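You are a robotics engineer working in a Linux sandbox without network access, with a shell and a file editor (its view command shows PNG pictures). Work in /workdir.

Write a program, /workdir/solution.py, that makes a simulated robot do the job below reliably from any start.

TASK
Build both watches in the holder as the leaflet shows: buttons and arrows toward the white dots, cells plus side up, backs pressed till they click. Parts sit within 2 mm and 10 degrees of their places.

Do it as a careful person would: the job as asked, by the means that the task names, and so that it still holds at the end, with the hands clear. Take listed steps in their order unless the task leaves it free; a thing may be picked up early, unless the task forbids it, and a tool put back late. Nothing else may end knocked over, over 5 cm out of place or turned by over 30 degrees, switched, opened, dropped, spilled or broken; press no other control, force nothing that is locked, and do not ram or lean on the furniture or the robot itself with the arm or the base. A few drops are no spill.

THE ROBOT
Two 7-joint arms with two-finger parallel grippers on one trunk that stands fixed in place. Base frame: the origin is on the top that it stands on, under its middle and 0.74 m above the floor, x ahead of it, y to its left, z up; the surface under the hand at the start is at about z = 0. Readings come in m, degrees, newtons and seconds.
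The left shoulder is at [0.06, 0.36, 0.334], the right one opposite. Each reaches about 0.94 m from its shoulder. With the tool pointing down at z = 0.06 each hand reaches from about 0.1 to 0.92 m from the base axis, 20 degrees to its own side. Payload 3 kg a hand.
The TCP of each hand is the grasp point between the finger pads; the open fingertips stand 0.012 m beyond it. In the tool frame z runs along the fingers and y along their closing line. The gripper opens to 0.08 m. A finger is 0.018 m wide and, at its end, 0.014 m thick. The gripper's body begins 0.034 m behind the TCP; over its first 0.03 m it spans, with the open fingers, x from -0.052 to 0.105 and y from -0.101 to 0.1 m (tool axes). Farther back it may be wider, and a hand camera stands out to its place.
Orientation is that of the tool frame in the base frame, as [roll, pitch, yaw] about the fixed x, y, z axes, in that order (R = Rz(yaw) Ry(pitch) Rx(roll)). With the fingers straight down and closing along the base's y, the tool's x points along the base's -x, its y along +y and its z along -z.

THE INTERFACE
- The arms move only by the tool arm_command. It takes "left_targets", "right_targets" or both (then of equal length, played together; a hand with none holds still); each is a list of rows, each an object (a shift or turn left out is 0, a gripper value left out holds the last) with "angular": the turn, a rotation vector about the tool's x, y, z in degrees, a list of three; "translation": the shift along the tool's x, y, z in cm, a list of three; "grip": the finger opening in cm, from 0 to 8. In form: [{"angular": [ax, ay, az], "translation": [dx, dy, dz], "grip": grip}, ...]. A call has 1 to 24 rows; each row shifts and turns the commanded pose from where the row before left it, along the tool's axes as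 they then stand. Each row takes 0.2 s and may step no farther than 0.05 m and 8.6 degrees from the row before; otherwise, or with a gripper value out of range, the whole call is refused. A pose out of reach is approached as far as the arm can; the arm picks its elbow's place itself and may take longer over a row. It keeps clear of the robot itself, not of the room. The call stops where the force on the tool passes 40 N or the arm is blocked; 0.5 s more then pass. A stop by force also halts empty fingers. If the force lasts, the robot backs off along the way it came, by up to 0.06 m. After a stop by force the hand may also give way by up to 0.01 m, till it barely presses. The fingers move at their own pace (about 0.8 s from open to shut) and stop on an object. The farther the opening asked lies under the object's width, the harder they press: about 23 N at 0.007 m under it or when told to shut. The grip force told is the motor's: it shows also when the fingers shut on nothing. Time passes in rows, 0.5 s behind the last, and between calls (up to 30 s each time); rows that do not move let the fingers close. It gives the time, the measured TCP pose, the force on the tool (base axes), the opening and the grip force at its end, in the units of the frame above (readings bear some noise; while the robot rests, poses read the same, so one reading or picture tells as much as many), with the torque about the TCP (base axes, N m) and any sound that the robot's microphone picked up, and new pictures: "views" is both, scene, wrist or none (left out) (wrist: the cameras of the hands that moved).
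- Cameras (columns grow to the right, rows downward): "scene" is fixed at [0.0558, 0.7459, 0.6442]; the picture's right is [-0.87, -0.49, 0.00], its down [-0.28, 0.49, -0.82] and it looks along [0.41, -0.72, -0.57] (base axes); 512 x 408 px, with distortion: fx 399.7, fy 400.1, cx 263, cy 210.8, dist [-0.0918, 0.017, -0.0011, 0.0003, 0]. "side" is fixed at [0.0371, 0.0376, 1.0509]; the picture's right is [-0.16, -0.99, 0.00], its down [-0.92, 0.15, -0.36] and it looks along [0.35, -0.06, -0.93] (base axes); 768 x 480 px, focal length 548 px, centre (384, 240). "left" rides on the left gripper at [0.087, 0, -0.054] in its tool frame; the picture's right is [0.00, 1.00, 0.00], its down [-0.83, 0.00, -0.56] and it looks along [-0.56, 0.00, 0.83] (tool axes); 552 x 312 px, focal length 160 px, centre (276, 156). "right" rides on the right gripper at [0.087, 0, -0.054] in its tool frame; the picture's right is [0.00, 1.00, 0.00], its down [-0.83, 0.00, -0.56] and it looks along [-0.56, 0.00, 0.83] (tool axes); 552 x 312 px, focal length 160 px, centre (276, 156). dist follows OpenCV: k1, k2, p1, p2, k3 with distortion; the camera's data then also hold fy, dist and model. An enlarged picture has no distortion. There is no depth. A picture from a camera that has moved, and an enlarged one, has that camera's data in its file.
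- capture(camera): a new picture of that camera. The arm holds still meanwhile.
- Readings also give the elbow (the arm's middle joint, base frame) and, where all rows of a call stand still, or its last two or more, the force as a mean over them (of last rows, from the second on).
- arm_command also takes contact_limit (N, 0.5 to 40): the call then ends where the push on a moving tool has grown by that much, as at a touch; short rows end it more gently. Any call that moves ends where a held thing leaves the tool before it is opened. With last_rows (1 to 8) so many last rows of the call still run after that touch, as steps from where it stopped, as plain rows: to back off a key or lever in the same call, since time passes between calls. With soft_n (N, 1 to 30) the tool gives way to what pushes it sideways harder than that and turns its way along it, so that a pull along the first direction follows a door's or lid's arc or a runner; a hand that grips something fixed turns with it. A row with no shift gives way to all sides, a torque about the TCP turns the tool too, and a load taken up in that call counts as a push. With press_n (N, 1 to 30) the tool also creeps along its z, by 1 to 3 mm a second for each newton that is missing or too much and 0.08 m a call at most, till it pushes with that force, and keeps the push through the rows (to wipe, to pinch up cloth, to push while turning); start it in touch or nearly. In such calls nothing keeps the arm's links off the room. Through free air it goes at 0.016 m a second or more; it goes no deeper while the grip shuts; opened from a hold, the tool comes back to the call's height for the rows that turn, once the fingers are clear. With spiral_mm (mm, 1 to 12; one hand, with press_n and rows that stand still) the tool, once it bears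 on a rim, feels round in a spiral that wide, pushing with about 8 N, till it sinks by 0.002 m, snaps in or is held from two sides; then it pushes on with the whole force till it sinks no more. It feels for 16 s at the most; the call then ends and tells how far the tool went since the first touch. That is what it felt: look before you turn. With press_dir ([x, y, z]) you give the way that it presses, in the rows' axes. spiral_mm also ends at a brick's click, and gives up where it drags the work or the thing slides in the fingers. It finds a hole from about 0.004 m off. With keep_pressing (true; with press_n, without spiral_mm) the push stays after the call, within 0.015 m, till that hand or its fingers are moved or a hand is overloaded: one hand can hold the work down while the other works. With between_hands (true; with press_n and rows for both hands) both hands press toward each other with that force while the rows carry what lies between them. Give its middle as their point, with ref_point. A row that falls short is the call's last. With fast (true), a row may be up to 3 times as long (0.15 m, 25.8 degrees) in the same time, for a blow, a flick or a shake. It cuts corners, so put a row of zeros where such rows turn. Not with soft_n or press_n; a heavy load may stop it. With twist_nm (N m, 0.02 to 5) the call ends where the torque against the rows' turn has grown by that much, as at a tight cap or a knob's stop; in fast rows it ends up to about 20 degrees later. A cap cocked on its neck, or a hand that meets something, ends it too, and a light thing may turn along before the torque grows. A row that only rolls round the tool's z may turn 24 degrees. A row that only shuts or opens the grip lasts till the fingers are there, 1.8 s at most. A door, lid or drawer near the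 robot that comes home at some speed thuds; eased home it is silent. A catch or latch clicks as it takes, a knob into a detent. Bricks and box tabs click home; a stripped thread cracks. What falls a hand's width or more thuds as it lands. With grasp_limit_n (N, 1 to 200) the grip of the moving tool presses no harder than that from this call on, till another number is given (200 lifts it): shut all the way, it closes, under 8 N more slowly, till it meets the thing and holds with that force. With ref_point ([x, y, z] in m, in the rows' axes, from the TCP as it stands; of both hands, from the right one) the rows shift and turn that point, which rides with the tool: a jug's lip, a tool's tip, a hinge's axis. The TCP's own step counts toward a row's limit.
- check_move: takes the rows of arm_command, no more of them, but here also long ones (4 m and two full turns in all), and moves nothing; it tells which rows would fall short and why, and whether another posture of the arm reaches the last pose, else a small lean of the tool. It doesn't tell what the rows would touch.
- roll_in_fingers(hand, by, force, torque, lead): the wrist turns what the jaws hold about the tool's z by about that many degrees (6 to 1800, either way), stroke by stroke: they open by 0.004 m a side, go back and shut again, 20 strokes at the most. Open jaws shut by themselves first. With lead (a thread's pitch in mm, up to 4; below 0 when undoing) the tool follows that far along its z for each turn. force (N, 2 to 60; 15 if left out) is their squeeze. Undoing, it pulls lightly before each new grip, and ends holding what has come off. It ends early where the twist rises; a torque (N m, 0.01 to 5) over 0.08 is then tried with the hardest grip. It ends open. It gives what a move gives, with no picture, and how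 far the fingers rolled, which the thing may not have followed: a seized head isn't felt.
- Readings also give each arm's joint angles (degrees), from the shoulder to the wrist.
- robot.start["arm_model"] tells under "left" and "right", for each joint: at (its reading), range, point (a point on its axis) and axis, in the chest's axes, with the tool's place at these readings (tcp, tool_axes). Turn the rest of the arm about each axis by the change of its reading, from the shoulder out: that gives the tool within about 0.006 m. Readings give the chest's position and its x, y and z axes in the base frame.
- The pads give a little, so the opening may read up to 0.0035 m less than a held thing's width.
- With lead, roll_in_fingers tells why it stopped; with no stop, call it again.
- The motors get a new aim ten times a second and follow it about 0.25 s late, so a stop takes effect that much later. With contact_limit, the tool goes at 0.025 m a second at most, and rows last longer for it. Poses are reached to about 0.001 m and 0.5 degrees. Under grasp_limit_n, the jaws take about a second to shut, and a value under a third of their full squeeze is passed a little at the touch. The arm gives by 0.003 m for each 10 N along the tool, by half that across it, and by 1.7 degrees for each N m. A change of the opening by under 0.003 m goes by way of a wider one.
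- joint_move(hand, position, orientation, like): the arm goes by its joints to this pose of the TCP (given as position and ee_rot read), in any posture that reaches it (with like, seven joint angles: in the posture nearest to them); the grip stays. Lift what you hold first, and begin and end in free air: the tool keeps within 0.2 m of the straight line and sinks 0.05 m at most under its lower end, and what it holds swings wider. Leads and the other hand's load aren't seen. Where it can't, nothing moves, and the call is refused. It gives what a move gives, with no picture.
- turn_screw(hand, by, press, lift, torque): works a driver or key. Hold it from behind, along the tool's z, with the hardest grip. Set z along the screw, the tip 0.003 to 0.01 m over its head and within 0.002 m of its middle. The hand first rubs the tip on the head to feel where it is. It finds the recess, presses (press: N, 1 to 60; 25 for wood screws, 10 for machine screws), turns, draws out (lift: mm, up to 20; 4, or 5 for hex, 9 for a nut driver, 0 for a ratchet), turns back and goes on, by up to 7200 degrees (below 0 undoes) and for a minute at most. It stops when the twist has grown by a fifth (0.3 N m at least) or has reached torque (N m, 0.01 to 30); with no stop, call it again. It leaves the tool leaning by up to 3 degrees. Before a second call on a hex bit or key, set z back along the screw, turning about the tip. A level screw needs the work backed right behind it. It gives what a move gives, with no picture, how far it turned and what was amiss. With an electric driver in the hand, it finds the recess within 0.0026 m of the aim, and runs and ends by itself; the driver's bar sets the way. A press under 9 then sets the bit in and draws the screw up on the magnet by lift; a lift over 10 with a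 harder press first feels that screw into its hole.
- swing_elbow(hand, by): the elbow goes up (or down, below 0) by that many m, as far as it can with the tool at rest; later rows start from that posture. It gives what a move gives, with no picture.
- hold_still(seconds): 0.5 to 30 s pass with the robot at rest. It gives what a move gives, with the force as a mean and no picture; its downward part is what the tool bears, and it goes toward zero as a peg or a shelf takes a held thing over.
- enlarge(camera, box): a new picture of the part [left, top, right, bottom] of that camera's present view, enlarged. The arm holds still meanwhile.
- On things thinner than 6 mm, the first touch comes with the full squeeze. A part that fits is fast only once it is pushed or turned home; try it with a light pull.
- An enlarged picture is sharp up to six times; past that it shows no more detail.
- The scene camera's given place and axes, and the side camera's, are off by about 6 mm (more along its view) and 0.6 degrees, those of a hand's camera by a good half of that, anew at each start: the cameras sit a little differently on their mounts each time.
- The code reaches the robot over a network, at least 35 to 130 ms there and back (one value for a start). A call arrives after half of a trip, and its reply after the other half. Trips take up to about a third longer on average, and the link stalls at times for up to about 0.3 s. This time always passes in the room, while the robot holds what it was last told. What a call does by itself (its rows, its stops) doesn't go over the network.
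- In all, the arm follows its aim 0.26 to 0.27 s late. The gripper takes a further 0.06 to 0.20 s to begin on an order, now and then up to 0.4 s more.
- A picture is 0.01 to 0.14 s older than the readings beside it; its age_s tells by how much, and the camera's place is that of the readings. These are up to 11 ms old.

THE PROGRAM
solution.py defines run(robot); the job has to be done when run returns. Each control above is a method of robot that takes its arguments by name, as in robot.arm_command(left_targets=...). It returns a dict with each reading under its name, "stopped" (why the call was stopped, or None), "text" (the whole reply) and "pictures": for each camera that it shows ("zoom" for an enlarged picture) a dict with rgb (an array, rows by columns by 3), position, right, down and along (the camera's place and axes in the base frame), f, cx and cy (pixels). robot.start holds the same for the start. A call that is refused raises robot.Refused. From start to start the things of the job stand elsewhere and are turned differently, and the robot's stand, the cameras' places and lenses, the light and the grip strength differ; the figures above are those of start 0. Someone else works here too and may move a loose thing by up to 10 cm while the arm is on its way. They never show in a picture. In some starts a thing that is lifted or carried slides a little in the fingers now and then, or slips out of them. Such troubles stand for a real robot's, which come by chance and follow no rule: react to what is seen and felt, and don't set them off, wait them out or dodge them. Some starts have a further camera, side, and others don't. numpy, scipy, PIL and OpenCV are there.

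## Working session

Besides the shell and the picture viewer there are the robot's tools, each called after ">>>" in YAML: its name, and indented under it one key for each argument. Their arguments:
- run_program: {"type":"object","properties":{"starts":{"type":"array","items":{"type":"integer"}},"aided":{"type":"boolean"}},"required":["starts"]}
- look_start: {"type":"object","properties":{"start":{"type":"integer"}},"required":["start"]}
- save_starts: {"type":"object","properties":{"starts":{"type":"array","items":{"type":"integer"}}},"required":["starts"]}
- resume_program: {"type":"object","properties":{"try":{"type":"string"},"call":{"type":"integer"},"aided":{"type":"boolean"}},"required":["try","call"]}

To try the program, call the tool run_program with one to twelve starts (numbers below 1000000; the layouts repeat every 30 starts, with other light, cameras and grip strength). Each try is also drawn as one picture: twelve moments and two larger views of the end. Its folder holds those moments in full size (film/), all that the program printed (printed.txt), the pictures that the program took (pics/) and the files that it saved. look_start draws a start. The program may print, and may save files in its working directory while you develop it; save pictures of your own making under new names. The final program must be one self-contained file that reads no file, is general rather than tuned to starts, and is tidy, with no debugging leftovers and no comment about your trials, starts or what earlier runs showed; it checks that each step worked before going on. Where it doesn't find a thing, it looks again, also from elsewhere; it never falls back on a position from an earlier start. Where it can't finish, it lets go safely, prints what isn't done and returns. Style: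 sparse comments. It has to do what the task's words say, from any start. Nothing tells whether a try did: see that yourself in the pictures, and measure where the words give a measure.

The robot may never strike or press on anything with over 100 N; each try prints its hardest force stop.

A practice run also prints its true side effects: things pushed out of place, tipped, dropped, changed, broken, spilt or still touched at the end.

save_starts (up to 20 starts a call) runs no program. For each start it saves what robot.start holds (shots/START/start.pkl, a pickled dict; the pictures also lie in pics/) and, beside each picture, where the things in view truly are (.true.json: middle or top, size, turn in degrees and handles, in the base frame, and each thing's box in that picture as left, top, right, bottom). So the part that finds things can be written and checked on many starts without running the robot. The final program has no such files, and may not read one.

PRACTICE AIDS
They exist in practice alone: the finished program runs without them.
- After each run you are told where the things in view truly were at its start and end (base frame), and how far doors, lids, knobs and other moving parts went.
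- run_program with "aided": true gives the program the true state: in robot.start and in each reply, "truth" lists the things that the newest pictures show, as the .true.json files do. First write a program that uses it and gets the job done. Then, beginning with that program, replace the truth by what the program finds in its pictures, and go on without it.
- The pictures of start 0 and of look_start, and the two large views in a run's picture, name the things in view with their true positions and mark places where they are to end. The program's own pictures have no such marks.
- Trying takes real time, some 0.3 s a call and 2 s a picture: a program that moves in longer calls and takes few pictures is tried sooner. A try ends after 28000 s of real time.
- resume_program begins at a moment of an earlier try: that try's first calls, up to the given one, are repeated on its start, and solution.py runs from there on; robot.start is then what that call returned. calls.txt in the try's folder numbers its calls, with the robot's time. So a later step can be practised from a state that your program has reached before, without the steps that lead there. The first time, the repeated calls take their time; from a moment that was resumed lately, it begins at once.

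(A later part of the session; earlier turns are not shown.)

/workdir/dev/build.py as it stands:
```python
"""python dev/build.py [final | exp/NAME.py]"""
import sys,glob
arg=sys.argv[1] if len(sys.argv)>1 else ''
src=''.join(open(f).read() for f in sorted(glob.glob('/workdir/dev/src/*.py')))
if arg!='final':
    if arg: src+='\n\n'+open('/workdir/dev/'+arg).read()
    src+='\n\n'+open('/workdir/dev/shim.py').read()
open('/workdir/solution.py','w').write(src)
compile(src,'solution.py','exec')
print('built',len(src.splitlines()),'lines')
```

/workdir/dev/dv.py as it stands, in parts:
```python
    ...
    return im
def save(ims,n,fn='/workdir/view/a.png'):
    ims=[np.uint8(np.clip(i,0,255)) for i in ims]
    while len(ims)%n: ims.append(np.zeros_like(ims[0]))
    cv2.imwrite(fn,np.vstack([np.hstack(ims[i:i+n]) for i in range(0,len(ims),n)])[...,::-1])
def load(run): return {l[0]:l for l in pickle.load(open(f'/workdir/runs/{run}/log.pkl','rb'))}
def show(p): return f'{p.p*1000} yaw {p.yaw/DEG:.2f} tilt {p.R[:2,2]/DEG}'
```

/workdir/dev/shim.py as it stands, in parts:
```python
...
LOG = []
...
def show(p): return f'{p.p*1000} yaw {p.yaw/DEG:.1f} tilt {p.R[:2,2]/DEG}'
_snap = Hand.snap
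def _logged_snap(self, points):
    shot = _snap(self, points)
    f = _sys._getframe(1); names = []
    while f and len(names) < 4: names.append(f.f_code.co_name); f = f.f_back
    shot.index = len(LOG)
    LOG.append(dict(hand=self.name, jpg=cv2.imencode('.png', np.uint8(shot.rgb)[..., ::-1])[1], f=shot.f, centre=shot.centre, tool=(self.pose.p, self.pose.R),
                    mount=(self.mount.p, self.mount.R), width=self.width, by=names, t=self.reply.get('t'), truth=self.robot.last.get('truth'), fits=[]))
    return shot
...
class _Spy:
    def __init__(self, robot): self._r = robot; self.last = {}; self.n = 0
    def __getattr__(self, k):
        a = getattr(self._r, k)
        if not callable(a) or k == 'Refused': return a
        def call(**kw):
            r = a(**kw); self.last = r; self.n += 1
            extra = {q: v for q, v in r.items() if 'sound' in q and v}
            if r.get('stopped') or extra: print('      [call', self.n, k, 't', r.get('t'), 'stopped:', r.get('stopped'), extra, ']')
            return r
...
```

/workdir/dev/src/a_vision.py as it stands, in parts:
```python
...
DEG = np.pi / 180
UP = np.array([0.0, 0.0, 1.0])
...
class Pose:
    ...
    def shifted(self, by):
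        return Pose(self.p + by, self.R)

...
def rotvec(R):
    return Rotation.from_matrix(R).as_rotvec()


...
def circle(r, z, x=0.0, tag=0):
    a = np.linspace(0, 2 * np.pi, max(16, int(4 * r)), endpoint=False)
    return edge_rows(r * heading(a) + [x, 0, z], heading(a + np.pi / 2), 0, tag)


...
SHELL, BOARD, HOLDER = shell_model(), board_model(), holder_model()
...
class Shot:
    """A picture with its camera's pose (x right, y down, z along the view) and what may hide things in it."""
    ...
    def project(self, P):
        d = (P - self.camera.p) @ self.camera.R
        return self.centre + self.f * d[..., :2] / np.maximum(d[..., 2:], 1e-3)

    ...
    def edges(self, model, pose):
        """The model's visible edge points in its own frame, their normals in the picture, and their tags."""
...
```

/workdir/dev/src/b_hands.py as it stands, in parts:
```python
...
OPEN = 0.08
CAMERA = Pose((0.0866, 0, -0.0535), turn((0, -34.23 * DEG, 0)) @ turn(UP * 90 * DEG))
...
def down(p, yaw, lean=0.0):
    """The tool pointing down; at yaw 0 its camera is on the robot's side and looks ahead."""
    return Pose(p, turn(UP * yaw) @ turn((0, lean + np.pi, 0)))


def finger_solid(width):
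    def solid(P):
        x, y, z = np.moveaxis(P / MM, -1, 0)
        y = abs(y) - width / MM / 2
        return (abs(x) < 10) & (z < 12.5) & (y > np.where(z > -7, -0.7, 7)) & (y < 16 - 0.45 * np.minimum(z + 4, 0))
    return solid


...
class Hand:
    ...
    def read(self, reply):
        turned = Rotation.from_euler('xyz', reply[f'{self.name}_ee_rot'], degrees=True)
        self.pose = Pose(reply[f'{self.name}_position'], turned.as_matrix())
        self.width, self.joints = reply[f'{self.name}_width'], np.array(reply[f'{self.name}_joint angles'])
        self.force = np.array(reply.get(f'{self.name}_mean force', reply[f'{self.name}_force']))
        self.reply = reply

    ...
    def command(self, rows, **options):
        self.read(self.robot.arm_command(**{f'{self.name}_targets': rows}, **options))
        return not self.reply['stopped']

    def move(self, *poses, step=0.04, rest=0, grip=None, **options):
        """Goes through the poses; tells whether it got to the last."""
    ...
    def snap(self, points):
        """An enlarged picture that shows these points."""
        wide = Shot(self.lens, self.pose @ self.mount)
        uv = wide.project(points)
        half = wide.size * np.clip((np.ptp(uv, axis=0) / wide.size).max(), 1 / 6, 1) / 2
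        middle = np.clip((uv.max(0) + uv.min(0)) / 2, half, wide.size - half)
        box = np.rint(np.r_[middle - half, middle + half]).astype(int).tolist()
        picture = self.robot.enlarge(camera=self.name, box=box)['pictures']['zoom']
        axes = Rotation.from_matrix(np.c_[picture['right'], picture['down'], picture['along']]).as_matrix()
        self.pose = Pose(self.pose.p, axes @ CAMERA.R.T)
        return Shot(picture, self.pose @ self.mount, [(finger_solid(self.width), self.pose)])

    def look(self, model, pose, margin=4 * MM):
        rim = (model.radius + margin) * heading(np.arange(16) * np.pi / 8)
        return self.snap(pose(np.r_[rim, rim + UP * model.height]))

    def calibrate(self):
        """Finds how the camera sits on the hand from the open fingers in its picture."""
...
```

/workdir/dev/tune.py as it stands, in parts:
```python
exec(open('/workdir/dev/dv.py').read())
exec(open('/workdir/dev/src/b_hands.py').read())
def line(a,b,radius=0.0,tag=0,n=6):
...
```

>>> run_program:
  starts: [3]
  aided: true

```text
start 3: the program ran to its end; ended at 194 s after 161 calls; force stops 0; side effects: none; picture: runs/009_start3/film.png
truly, at the start (base frame, m): twin case holder middle [0.368, 0.017, 0.013], turned -111.0 degrees; teal watch shell middle [0.278, 0.396, 0.007], turned 62.0 degrees; green display board middle [0.406, -0.15, 0.014], turned -65.0 degrees; white spacer ring middle [0.34, -0.151, 0.015], turned -90.0 degrees; coin cell middle [0.278, -0.151, 0.015], turned -90.0 degrees; orange watch shell middle [0.425, 0.369, 0.007], turned 82.0 degrees; green display board middle [0.406, -0.218, 0.014], turned -110.0 degrees; white spacer ring middle [0.34, -0.219, 0.015], turned -90.0 degrees; coin cell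 middle [0.278, -0.219, 0.015], turned -50.0 degrees; steel back cover middle [0.388, 0.209, 0.015], turned -90.0 degrees; steel back cover middle [0.292, 0.209, 0.015], turned -90.0 degrees; watch leaflet middle [0.624, 0.05, 0.133], turned -82.0 degrees; movement tray middle [0.34, -0.185, 0.006], turned -90.0 degrees; case tray middle [0.34, 0.245, 0.006], turned -90.0 degrees
truly, at the end (base frame, m): twin case holder middle [0.368, 0.017, 0.013], turned -111.0 degrees; teal watch shell middle [0.278, 0.396, 0.007], turned 62.0 degrees; green display board middle [0.352, -0.026, 0.022], turned -111.0 degrees; white spacer ring middle [0.351, -0.027, 0.026], turned -91.0 degrees; coin cell middle [0.351, -0.027, 0.026], turned -90.0 degrees; orange watch shell middle [0.351, -0.028, 0.025], turned -111.0 degrees; green display board middle [0.406, -0.218, 0.014], turned -110.0 degrees; white spacer ring middle [0.34, -0.219, 0.015], turned -90.0 degrees; coin cell middle [0.278, -0.219, 0.015], turned -50.0 degrees; steel back cover middle [0.352, -0.026, 0.033], turned -91.0 degrees; steel back cover middle [0.292, 0.209, 0.015], turned -90.0 degrees; movement tray middle [0.34, -0.185, 0.006], turned -90.0 degrees; watch leaflet middle [0.624, 0.05, 0.133], turned -82.0 degrees; case tray middle [0.34, 0.245, 0.006], turned -90.0 degrees
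 yaw -90.0 tilt [-0.01 -0.02] 0.9935483870967742 in tool [-0.35  0.11 15.02]
   width 0.042 37.9 [-0.04 -0.13 -0.09]
   width 0.042
held [-0.38 -0.19 14.97] [387.33 209.    62.63] yaw -90.0 tilt [0.   0.18] 1.0
held [-0.42 -0.2  14.97] [352.17 -26.11  81.03] yaw -90.1 tilt [-0.05  0.25] 0.984375
shell [351.43 -24.28  17.71] yaw -110.9 tilt [0.09 0.08] 0.9201388888888888
   settled [-0.42 -0.52  1.22] [ 0.03 -0.19 -0.3 ]
   tips over target 17.48876727192471 width 0.042
PLACED [ 0.52 -0.52 13.77] yaw -0.0 tilt [0.11 0.01] 0.9935483870967742
      [call 145 arm_command t 171.9 stopped: stopped in row 1 (left hand): the force on the tool changed by as much as was asked; the commanded pose now lies on the row's line, as far along as the tool got {} ]
False [ 0.35 -0.02  0.05] [0.1 0.3 1.5]
[351.9 -24.4  48.8] [0.24 0.16 2.59] a turn about the tool's z of: [310.0, -110.0]
chest position: [0.0001, 0.0002, 0.3339]
chest axes: [[1.0, 0.0, 0.0], [0.0, 1.0, 0.0], [0.0, 0.0, 1.0]] []
[352.1 -24.7  48.7] [-0.34  0.53  5.07]  []
[352.3 -25.2  48.8] [-0.47  1.27  7.92]  []
[352.1 -25.5  48.7] [0.43 1.16 8.33]  []
[352.4 -25.2  47.7] [0.6  2.11 8.42]  []
[352.5 -25.2  47.6] [ 0.18  2.22 10.61]  []
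[352.6 -25.3  47.5] [-0.01  3.01 13.4 ]  []
[352.8 -25.4  47.4] [-0.58  3.48 16.15]  []
[352.9 -25.5  47.4] [-1.7   4.74 19.27]  []
[352.9 -25.5  47.3] [-2.13  5.74 22.29]  []
[352.9 -25.5  47.3] [-2.5   6.42 24.57]  []
[353.1 -25.6  47.2] [-3.27  7.1  27.84]  []
[353.1 -25.6  47.2] [-3.85  8.21 30.57]  []
[353.1 -25.7  47.1] [-4.22  9.21 33.42]  []
t: 192.4
left_position: [0.3531, -0.0257, 0.0471]
left_ee_rot: [-179.7, 0.0, 179.9]
left_force: [-5.4, 9.1, 33.9]
left_mean force: [-4.22, 9.21, 33.42]
left_moment: [0.14, 0.06, -0.09]
left_width: 0.0
left_grasp_force: 29.9
left_joint angles: [85.4, 26.6, -27.7, 137.3, 34.4, 22.0, 27.9]
left_elbow: [0.1151, 0.1563, 0.5818]
right_position: [0.3555, -0.5657, 0.3307]
right_ee_rot: [180.0, 0.0, -180.0]
right_force: [0.2, 0.3, -0.4]
right_mean force: [-0.08, -0.37, 0.22]
right_moment: [0.0, -0.01, -0.06]
right_width: 0.0798
right_grasp_force: 0.0
right_joint angles: [-13.1, -35.8, -20.0, 151.0, -12.9, 63.7, -23.9]
right_elbow: [-0.0658, -0.3611, 0.6368]
left joints allow a turn about the tool's z of: [310.0, -110.0]
chest position: [0.0, 0.0002, 0.3339]
chest axes: [[1.0, 0.0, 0.0004], [0.0, 1.0, 0.0], [-0.0004, 0.0, 1.0]]
PRESSED [ 1.75 -0.02 12.8 ] yaw -0.0 tilt [0.09 0.18] 0.9935483870967742
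real 203 s, cpu 7 s, calls 161 pictures 43
```

```bash
cd /workdir && cut -c1-220 runs/009_start3/printed.txt | head -70; cat > dev/lv.py <<'E'
"""python dev/lv.py RUN cols scale idx...  : overlays of logged pictures"""
exec(''.join(open(f).read() for f in sorted(__import__('glob').glob('/workdir/dev/src/*.py'))))
import sys,pickle,glob
np.set_printoptions(precision=2, suppress=True, linewidth=170)
def show(p): return f'{p.p*1000} yaw {p.yaw/DEG:.2f} tilt {p.R[:2,2]/DEG}'
def loadlog(run): return pickle.load(open(glob.glob(f'/workdir/runs/{run}*/log.pkl')[0],'rb'))
def shot_of(l):
    rgb=cv2.imdecode(l['jpg'],1)[...,::-1]; T=Pose(*l['tool'])
    return Shot(dict(rgb=rgb,f=l['f'],cx=l['centre'][0]+.5,cy=l['centre'][1]+.5),T@Pose(*l['mount']),[(finger_solid(l['width']),T)])
def overlay(shot,items,k=2,text=''):
    im=cv2.resize(shot.rgb,None,fx=k,fy=k,interpolation=cv2.INTER_CUBIC if k>=1 else cv2.INTER_AREA).clip(0,255).astype(np.uint8)
    for model,pose in items:
        P,n,t=shot.edges(model,pose)
        for q in shot.project(pose(P)): cv2.circle(im,tuple(np.rint(((q+.5)*k-.5)*16).astype(int)),12,(255,0,255),-1,cv2.LINE_AA,4)
    cv2.putText(im,text,(4,16),0,.5,(255,255,0),1,cv2.LINE_AA)
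    return im
def save(ims,n,fn='/workdir/view/a.png'):
    ims=[np.uint8(np.clip(i,0,255)) for i in ims]
    while len(ims)%n: ims.append(np.zeros_like(ims[0]))
    cv2.imwrite(fn,np.vstack([np.hstack(ims[i:i+n]) for i in range(0,len(ims),n)])[...,::-1])
if __name__=='__main__' and len(sys.argv)>3:
    L=loadlog(sys.argv[1]); idx=[]
    for a in sys.argv[4:]: idx+=list(range(int(a.split('-')[0]),int(a.split('-')[-1])+1))
    ims=[]
    for i in idx:
        if i>=len(L): break
        l=L[i]; last={f[0]:f for f in l['fits'] if f[0]}
        ims.append(overlay(shot_of(l),[(globals()[f[0]],Pose(*f[2])) for f in last.values()],float(sys.argv[3]),f"{i} {l['hand'][0]} t{l['t']} {[b for b in l['by'] if b not in('look',)][:2]} "+' '.join(f'{f[3]:.2f}' for f in last.values())))
    save(ims,int(sys.argv[2]))
E
python dev/lv.py 009 5 0.72 0-42
```

```text
left True [ 84.9   -0.05 -57.14] [ 0.01 -0.12 -0.24] 0.0799
right True [ 84.15  -0.36 -50.6 ] [ 0.   -0.09 -0.24] 0.0798
seen [425.02 368.51  -0.13] yaw 81.7 tilt [ 0.13 -0.16] 0.9722222222222222
   settled [-0.22 -0.11  0.83] [-0.05 -0.07 -0.13]
low  [425.2  368.42  -0.21] yaw 81.7 tilt [ 0.14 -0.07] 0.9699248120300752 in tool [-0.11  0.4  23.41]
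   width 0.0446 38.0 [0.06 0.05 0.25]
   width 0.0446
held [-0.04 -0.06 23.32] [425.04 368.29  50.98] yaw 81.6 tilt [ 0.15 -0.17] 0.9617224880382775
held [-0.08 -0.05 23.34] [352.05 -25.11  72.36] yaw -111.6 tilt [-0.08  0.07] 0.933649289099526
holder [368.32  16.75   0.28] yaw -111.2 tilt [-0.03 -0.05] 1.0
   settled [ 0.02  0.49 -0.38] [ 0.15 -0.36  0.  ]
   tips over target 11.464559555495239 width 0.0446
SHELL [351.82 -24.64  17.91] yaw -110.8 tilt [-0.02  0.11] 0.9722222222222222
seen [ 405.6  -150.88   12.95] yaw -65.1 tilt [0.15 0.06] 0.9491525423728814
   settled [ 0.4  -0.12  0.35] [0.   0.   0.05]
low  [ 405.29 -151.     13.04] yaw -65.1 tilt [0.16 0.19] 0.9491525423728814 in tool [ 0.64  0.24 13.26]
   width 0.0333 38.0 [-0.19  0.14  0.67]
   width 0.0333
held [ 0.36 -1.05 13.95] [ 405.75 -151.58   62.05] yaw -66.3 tilt [0.38 0.2 ] 0.9904306220095693
held [ 0.28 -1.05 14.  ] [350.65 -25.9   81.7 ] yaw -112.5 tilt [0.3  0.22] 0.9856459330143541
shell [351.31 -23.85  17.9 ] yaw -110.9 tilt [0.09 0.04] 0.9305555555555556
   settled [0.04 0.38 0.15] [ 0.35  0.21 -0.08]
   tips over target 14.902054474550841 width 0.0333
PLACED [-0.33 -0.6   2.57] yaw 0.4 tilt [0.09 0.02] 0.9901960784313726
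seen [ 339.31 -150.72   12.77] yaw -90.0 tilt [-0.23  0.02] 0.7922077922077922
   settled [-0.01 -0.48 -0.07] [-0.49  0.18 -0.4 ]
low  [ 339.14 -150.92   12.51] yaw -90.0 tilt [-0.02 -0.01] 0.7411347517730497 in tool [ 0.12  0.28 13.69]
   width 0.0357 37.8 [-0.01 -0.37 -0.01]
   width 0.0357
held [-0.05 -0.05 13.75] [ 338.9  -151.15   63.35] yaw -90.0 tilt [-0.21  0.33] 0.7228915662650602
held [-0.09 -0.03 13.81] [352.55 -24.53  81.89] yaw -90.0 tilt [-0.26  0.3 ] 0.732
shell [351.48 -24.01  17.71] yaw -110.9 tilt [0.11 0.07] 0.9513888888888888
   settled [ 0.81 -0.32  0.73] [-0.12  0.22 -0.1 ]
   tips over target 15.486775660087353 width 0.0357
PLACED [-0.33 -0.74  6.86] yaw 0.0 tilt [ 0.18 -0.2 ] 0.9049429657794676
seen [ 277.89 -150.78   12.54] yaw -90.0 tilt [-0.3  -0.19] 0.7647058823529411
   settled [ 0.51 -0.42  1.06] [ 0.06  0.19 -0.1 ]
low  [ 277.76 -150.94   12.68] yaw -90.0 tilt [-0.05 -0.13] 0.7454545454545455 in tool [ 0.59  0.27 14.43]
   width 0.0229 38.1 [0.12 0.02 0.16]
   width 0.0229
held [ 0.82  0.14 14.28] [ 278.14 -150.57   62.63] yaw -90.0 tilt [0.35 0.01] 0.6923076923076923
held [ 0.79  0.13 14.31] [351.17 -25.07  81.99] yaw -90.1 tilt [ 0.36 -0.01] 0.7662337662337663
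shell [351.57 -24.16  17.66] yaw -110.9 tilt [0.1  0.08] 0.9097222222222222
   settled [0.15 0.39 0.4 ] [ 0.13  0.21 -0.24]
   tips over target 15.135254346005416 width 0.0229
PLACED [-0.29 -0.34  6.41] yaw -0.0 tilt [ 1.15 -0.02] 0.6638655462184874
seen [387.65 209.22  12.35] yaw -90.0 tilt [ 0.04 -0.  ] 0.9935483870967742
   settled [-0.35 -0.02  1.25] [ 0.    0.01 -0.17]
low  [387.61 209.3   12.48] yaw -90.0 tilt [-0.01 -0.02] 0.9935483870967742 in tool [-0.35  0.11 15.02]
   width 0.042 37.9 [-0.04 -0.13 -0.09]
   width 0.042
held [-0.38 -0.19 14.97] [387.33 209.    62.63] yaw -90.0 tilt [0.   0.18] 1.0
held [-0.42 -0.2  14.97] [352.17 -26.11  81.03] yaw -90.1 tilt [-0.05  0.25] 0.984375
shell [351.43 -24.28  17.71] yaw -110.9 tilt [0.09 0.08] 0.9201388888888888
   settled [-0.42 -0.52  1.22] [ 0.03 -0.19 -0.3 ]
   tips over target 17.48876727192471 width 0.042
PLACED [ 0.52 -0.52 13.77] yaw -0.0 tilt [0.11 0.01] 0.9935483870967742
      [call 145 arm_command t 171.9 stopped: stopped in row 1 (left hand): the force on the tool changed by as much as was asked; the commanded pose now lies on the row's line, as far along as the tool got {} ]
False [ 0.35 -0.02  0.05] [0.1 0.3 1.5]
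[351.9 -24.4  48.8] [0.24 0.16 2.59] a turn about the tool's z of: [310.0, -110.0]
chest position: [0.0001, 0.0002, 0.3339]
chest axes: [[1.0, 0.0, 0.0], [0.0, 1.0, 0.0], [0.0, 0.0, 1.0]] []
[352.1 -24.7  48.7] [-0.34  0.53  5.07]  []
[352.3 -25.2  48.8] [-0.47  1.27  7.92]  []
[352.1 -25.5  48.7] [0.43 1.16 8.33]  []
[352.4 -25.2  47.7] [0.6  2.11 8.42]  []
[352.5 -25.2  47.6] [ 0.18  2.22 10.61]  []
[352.6 -25.3  47.5] [-0.01  3.01 13.4 ]  []
[352.8 -25.4  47.4] [-0.58  3.48 16.15]  []
[352.9 -25.5  47.4] [-1.7   4.74 19.27]  []
```

View /workdir/view/a.png

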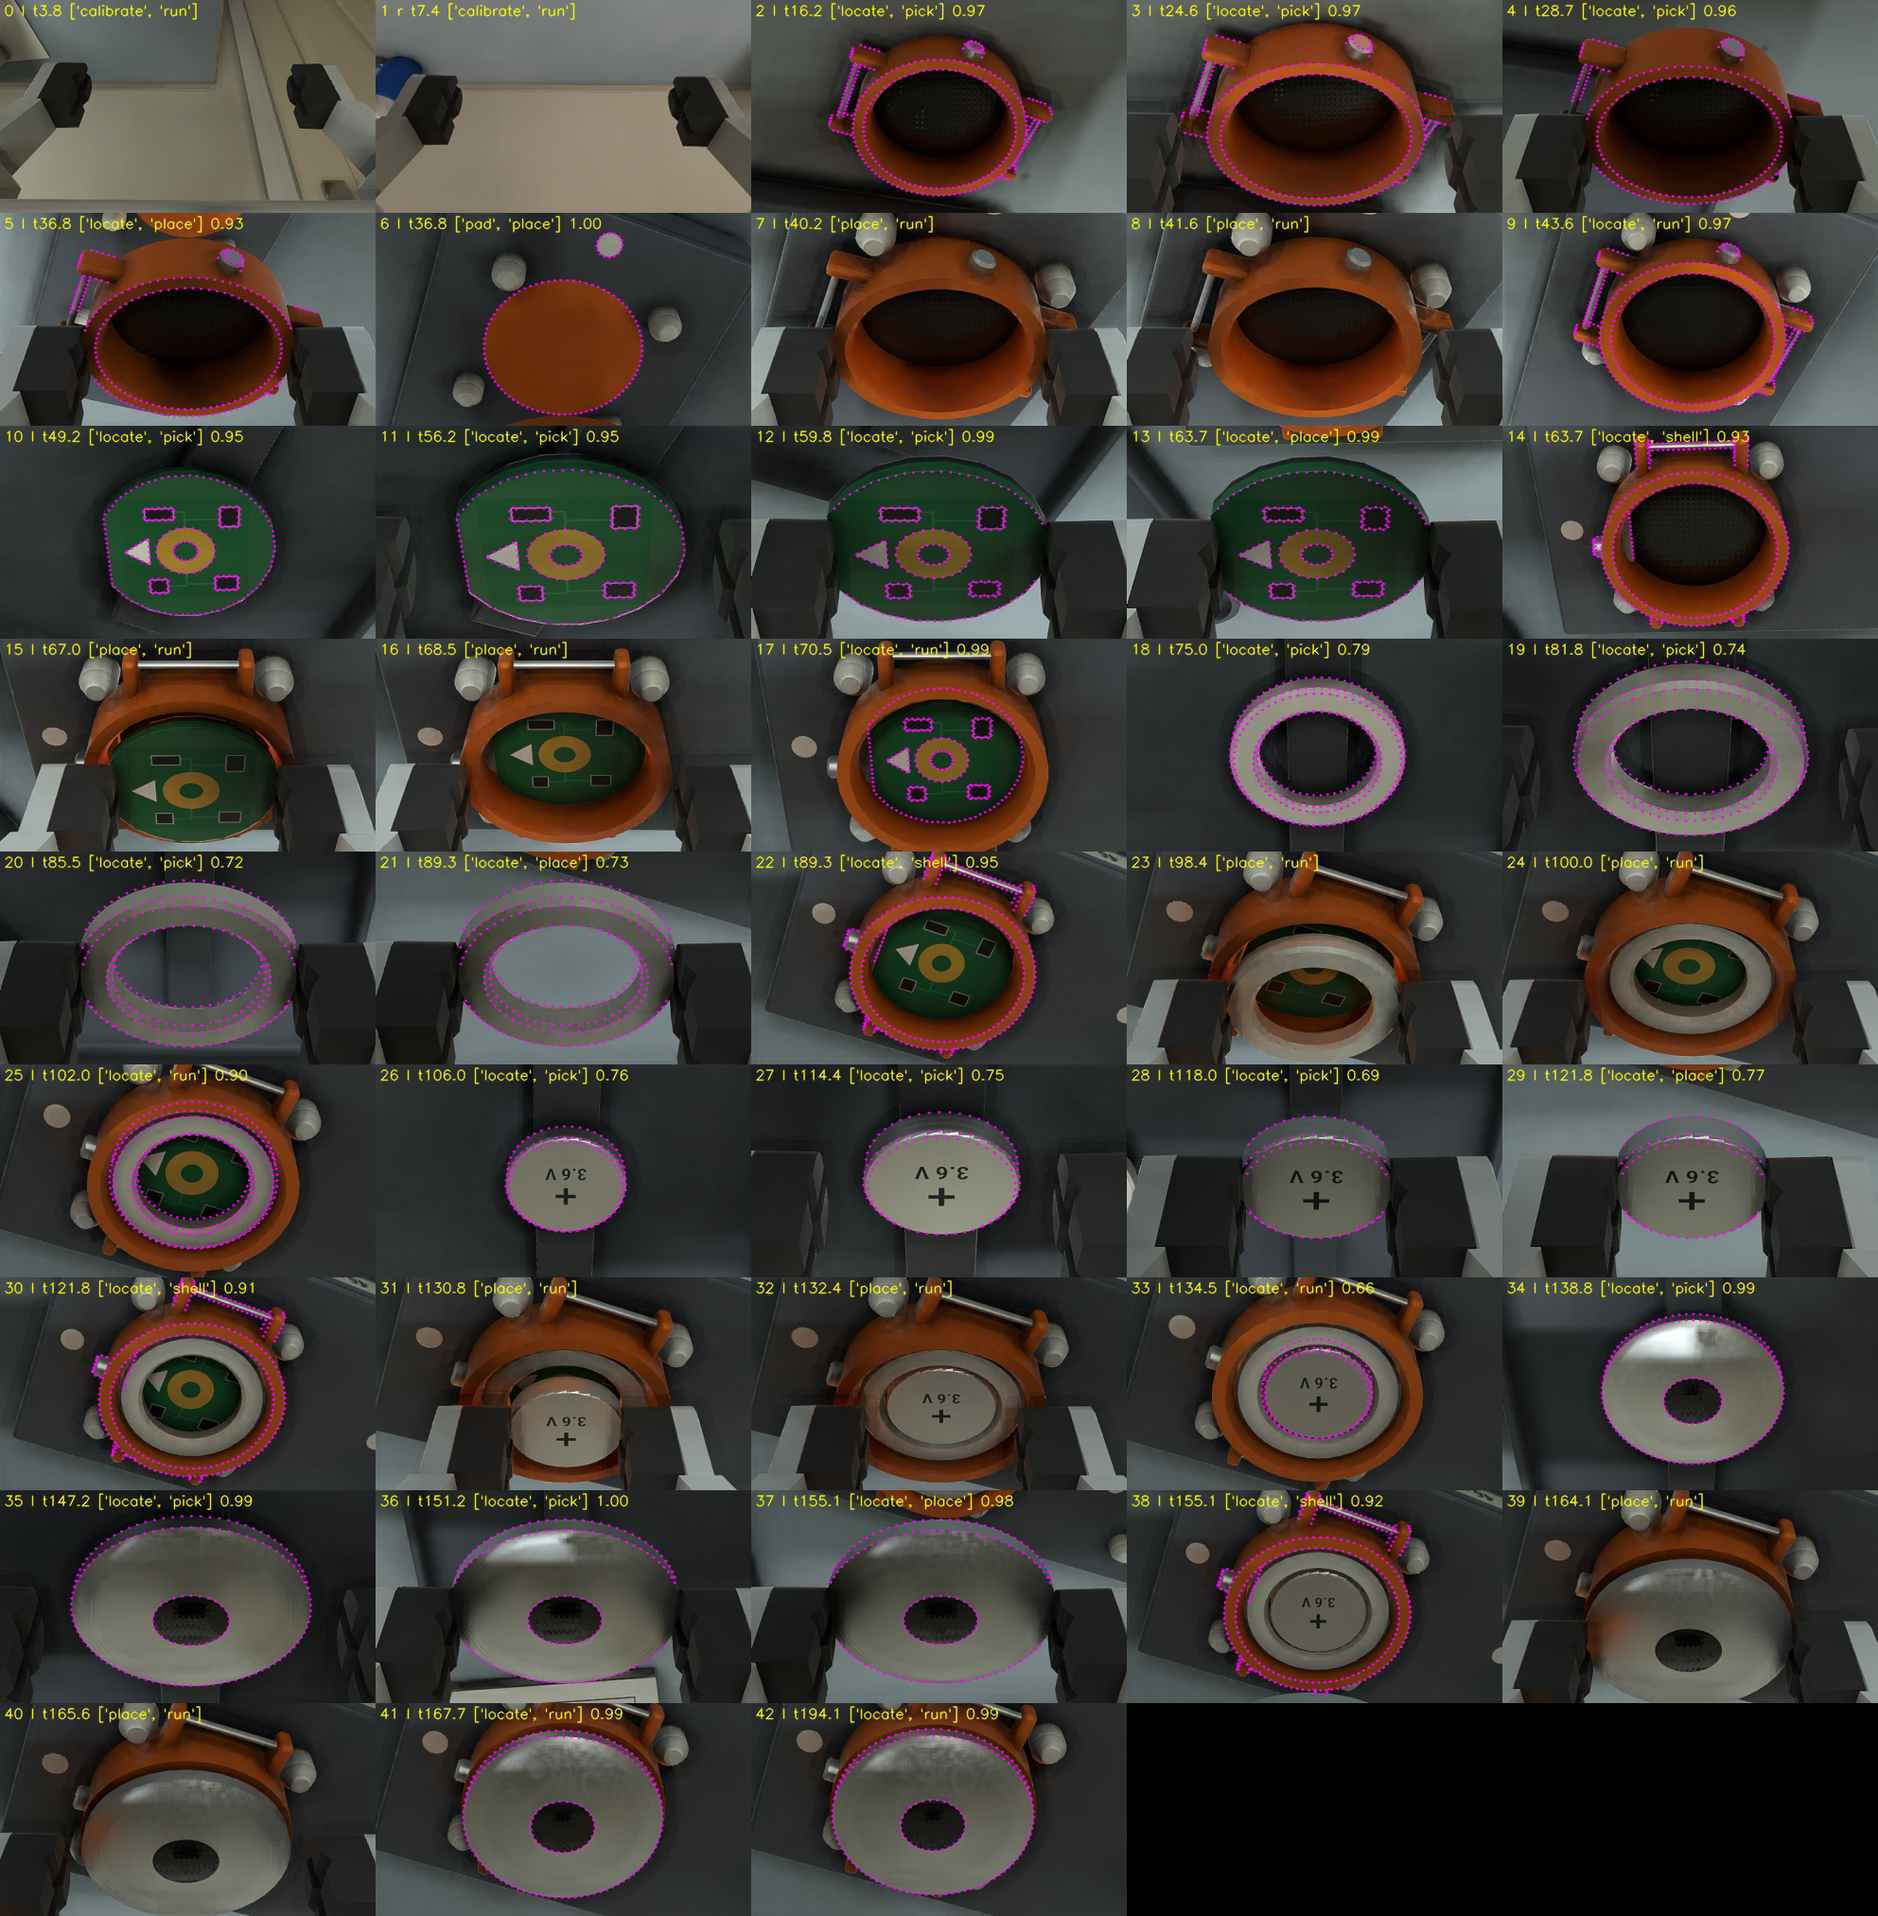

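```bash
cd /workdir
sed -n 138,152p runs/009_start3/calls.txt
python - <<'E'
s=open('/workdir/dev/shim.py').read()
s=s.replace("extra = {q: v for q, v in r.items() if 'sound' in q and v}","extra = {q: v for q, v in r.items() if not q.startswith(('left', 'right', 'chest')) and q not in ('t', 'text', 'stopped', 'pictures', 'truth')}")
open('/workdir/dev/shim.py','w').write(s)
E
cat > dev/exp/e3.py <<'E'
def run(robot):
    h = Hand(robot, 'left'); print(h.pose.p, h.force, [k for k in robot.start])
    z = {'translation': [0, 0, 0]}
    for f in (6, 9, 12, 15):
        h.command([z] * 6, press_n=f); print(f, h.pose.p * 1000, h.force, h.reply['left_force'], h.reply['text'][:200].split('left_position')[0], '|', h.reply['text'].split('chest axes')[1][70:])
    h.aim = h.pose; h.move(h.aim.shifted(UP * .05), rest=3, grip=.05)
E
python dev/build.py exp/e3.py
```

```text
138 164.2 s enlarge
139 165.6 s arm_command
140 165.8 s enlarge
141 167.7 s arm_command
142 167.8 s enlarge
143 169.5 s arm_command
144 170.7 s arm_command
145 171.9 s arm_command
146 173.4 s arm_command
147 174.9 s arm_command
148 176.3 s arm_command
149 177.8 s arm_command
150 179.3 s arm_command
151 180.7 s arm_command
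152 182.2 s arm_command
built 453 lines
```

>>> resume_program:
  try: "009_start3"
  call: 145
  aided: true

```text
start 3: the program crashed; ended at 172 s after 0 calls; force stops 0; side effects: wt back is still touched; picture: runs/010_start3/film.png
truly, at the start (base frame, m): twin case holder middle [0.368, 0.017, 0.013], turned -111.0 degrees; teal watch shell middle [0.278, 0.396, 0.007], turned 62.0 degrees; green display board middle [0.406, -0.15, 0.014], turned -65.0 degrees; white spacer ring middle [0.34, -0.151, 0.015], turned -90.0 degrees; coin cell middle [0.278, -0.151, 0.015], turned -90.0 degrees; orange watch shell middle [0.425, 0.369, 0.007], turned 82.0 degrees; green display board middle [0.406, -0.218, 0.014], turned -110.0 degrees; white spacer ring middle [0.34, -0.219, 0.015], turned -90.0 degrees; coin cell middle [0.278, -0.219, 0.015], turned -50.0 degrees; steel back cover middle [0.388, 0.209, 0.015], turned -90.0 degrees; steel back cover middle [0.292, 0.209, 0.015], turned -90.0 degrees; watch leaflet middle [0.624, 0.05, 0.133], turned -82.0 degrees; movement tray middle [0.34, -0.185, 0.006], turned -90.0 degrees; case tray middle [0.34, 0.245, 0.006], turned -90.0 degrees
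truly, at the end (base frame, m): twin case holder middle [0.368, 0.017, 0.013], turned -111.0 degrees; teal watch shell middle [0.278, 0.396, 0.007], turned 62.0 degrees; green display board middle [0.352, -0.024, 0.022], turned -110.0 degrees; white spacer ring middle [0.351, -0.025, 0.026], turned -90.0 degrees; coin cell middle [0.351, -0.026, 0.026], turned -89.0 degrees; orange watch shell middle [0.351, -0.026, 0.025], turned -110.0 degrees; green display board middle [0.406, -0.218, 0.014], turned -110.0 degrees; white spacer ring middle [0.34, -0.219, 0.015], turned -90.0 degrees; coin cell middle [0.278, -0.219, 0.015], turned -50.0 degrees; steel back cover middle [0.352, -0.025, 0.034], turned -90.0 degrees; steel back cover middle [0.292, 0.209, 0.015], turned -90.0 degrees; movement tray middle [0.34, -0.185, 0.006], turned -90.0 degrees; case tray middle [0.34, 0.245, 0.006], turned -90.0 degrees; watch leaflet middle [0.624, 0.05, 0.133], turned -82.0 degrees
real 0 s, cpu 1 s, calls 0 pictures 0
Traceback (most recent call last):
  File "solution.py", line 450, in run
    try: _run(spy)
         ~~~~^^^^^
  File "solution.py", line 406, in run
    h = Hand(robot, 'left'); print(h.pose.p, h.force, [k for k in robot.start])
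  File "solution.py", line 331, in __init__
    self.lens = robot.start['pictures'][name]
                ~~~~~~~~~~~~~~~~~~~~~~~^^^^^^
KeyError: 'left'
```

```bash
cd /workdir && python - <<'E'
s=open('/workdir/dev/shim.py').read()
s=s.replace("def __init__(self, robot): self._r = robot; self.last = {}; self.n = 0","""def __init__(self, robot):
        self._r = robot; self.last = {}; self.n = 0; self.start = dict(robot.start)
        if 'left' not in self.start['pictures']:
            self.start['pictures'] = {n: dict(rgb=np.zeros((312, 552, 3)), f=160.5, cx=276., cy=156.) for n in ('left', 'right')}
        self.start.setdefault('arm_model', {n: dict(point=[[.06, .36 * k, 0]]) for n, k in (('left', 1), ('right', -1))})""")
open('/workdir/dev/shim.py','w').write(s)
E
python dev/build.py exp/e3.py
```

```text
built 457 lines
```

>>> resume_program:
  try: "009_start3"
  call: 145
  aided: true

```text
start 3: the program ran to its end; ended at 181 s after 5 calls; force stops 0; side effects: none; picture: runs/011_start3/film.png
truly, at the start (base frame, m): twin case holder middle [0.368, 0.017, 0.013], turned -111.0 degrees; teal watch shell middle [0.278, 0.396, 0.007], turned 62.0 degrees; green display board middle [0.406, -0.15, 0.014], turned -65.0 degrees; white spacer ring middle [0.34, -0.151, 0.015], turned -90.0 degrees; coin cell middle [0.278, -0.151, 0.015], turned -90.0 degrees; orange watch shell middle [0.425, 0.369, 0.007], turned 82.0 degrees; green display board middle [0.406, -0.218, 0.014], turned -110.0 degrees; white spacer ring middle [0.34, -0.219, 0.015], turned -90.0 degrees; coin cell middle [0.278, -0.219, 0.015], turned -50.0 degrees; steel back cover middle [0.388, 0.209, 0.015], turned -90.0 degrees; steel back cover middle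 [0.292, 0.209, 0.015], turned -90.0 degrees; watch leaflet middle [0.624, 0.05, 0.133], turned -82.0 degrees; movement tray middle [0.34, -0.185, 0.006], turned -90.0 degrees; case tray middle [0.34, 0.245, 0.006], turned -90.0 degrees
truly, at the end (base frame, m): twin case holder middle [0.368, 0.017, 0.013], turned -111.0 degrees; teal watch shell middle [0.278, 0.396, 0.007], turned 62.0 degrees; orange watch shell middle [0.351, -0.027, 0.025], turned -110.0 degrees; green display board middle [0.406, -0.218, 0.014], turned -110.0 degrees; white spacer ring middle [0.34, -0.219, 0.015], turned -90.0 degrees; coin cell middle [0.278, -0.219, 0.015], turned -50.0 degrees; steel back cover middle [0.352, -0.026, 0.033], turned -90.0 degrees; steel back cover middle [0.292, 0.209, 0.015], turned -90.0 degrees; movement tray middle [0.34, -0.185, 0.006], turned -90.0 degrees; watch leaflet middle [0.624, 0.05, 0.133], turned -82.0 degrees; case tray middle [0.34, 0.245, 0.006], turned -90.0 degrees
[ 0.35 -0.02  0.05] [0.1 0.5 1.7] ['stopped', 'text', 't', 'left_position', 'left_ee_rot', 'left_force', 'left_moment', 'left_width', 'left_grasp_force', 'left_joint angles', 'left_elbow', 'right_position', 'right_ee_rot', 'right_force', 'right_moment', 'right_width', 'right_grasp_force', 'right_joint angles', 'right_elbow', "left joints allow a turn about the tool's z of", 'chest position', 'chest axes', 'stopped in row 1 (left hand)', 'truth', 'pictures', 'arm_model']
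6 [352.4 -24.9  48.9] [-0.34  0.67  4.94] [0.0, -0.3, 5.9] t: 173.8
 | 
      [call 2 arm_command t 175.7 stopped: None {'heard': 'snap'} ]
9 [352.4 -24.9  47.6] [0.07 1.52 7.61] [0.4, 1.0, 6.9] t: 175.7
 | ap
12 [352.6 -25.1  47.4] [-0.85  1.09 11.77] [0.4, 0.0, 11.8] t: 177.6
 | 
15 [352.9 -25.2  47.3] [-0.46  1.17 15.05] [0.0, 1.1, 15.7] t: 179.4
 | 
real 8 s, cpu 1 s, calls 5 pictures 0
```

```bash
cd /workdir
python - <<'E'
s=open('dev/src/b_hands.py').read()
old=s[s.index("        box = np.rint(np.r_[middle"):s.index("    def look(")]
new='''        return self.enlarge(np.rint(np.r_[middle - half, middle + half]).astype(int).tolist())

    def enlarge(self, box):
        picture = self.robot.enlarge(camera=self.name, box=box)['pictures']['zoom']
        axes = Rotation.from_matrix(np.c_[picture['right'], picture['down'], picture['along']]).as_matrix()
        self.pose = Pose(self.pose.p, axes @ CAMERA.R.T)
        return Shot(picture, self.pose @ self.mount, [(finger_solid(self.width), self.pose)])

'''
s=s.replace(old,new); open('dev/src/b_hands.py','w').write(s)
s=open('dev/shim.py').read().replace('Hand.snap','Hand.enlarge').replace("while f and len(names) < 4: names.append(f.f_code.co_name); f = f.f_back","while f and len(names) < 4:\n        if f.f_code.co_name not in ('snap', 'look'): names.append(f.f_code.co_name)\n        f = f.f_back")
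open('dev/shim.py','w').write(s)
E
cat > dev/exp/e4.py <<'E'
TILES = [[u, v, u + 207, v + 117] for u in (71, 274) for v in (0, 113)]
def run(robot):
    hands = L, R = [Hand(robot, n) for n in ('left', 'right')]
    for h in hands:
        ok = h.move(down([*h.pose.p[:2], 0.33], 0), down([0.355, 0.566 * h.side, 0.33], 0), grip=OPEN, rest=3)
        print(h.name, ok, h.calibrate(), h.mount.p * 1000, rotvec(CAMERA.R.T @ h.mount.R) / DEG, h.width)
    h = R if int(L.mount.p[0] * 1e5) % 2 else L
    for y in (-0.15, 0.27)[::-h.side]:
        print(h.name, h.move(down([0.35, y, 0.31], 0, 20 * DEG), rest=3), h.joints)
        for b in TILES: h.enlarge(b)
        for t in robot.capture(camera=h.name)['truth']:
            if abs(t['centre'][1] - y) < .21 and t['name'].split()[-1] in ('shell', 'board', 'ring', 'cell', 'cover'):
                h.look(SHELL, Pose(t['centre']), .01); LOG[-1]['thing'] = t
E
python dev/build.py exp/e4.py
```

```text
built 468 lines
```

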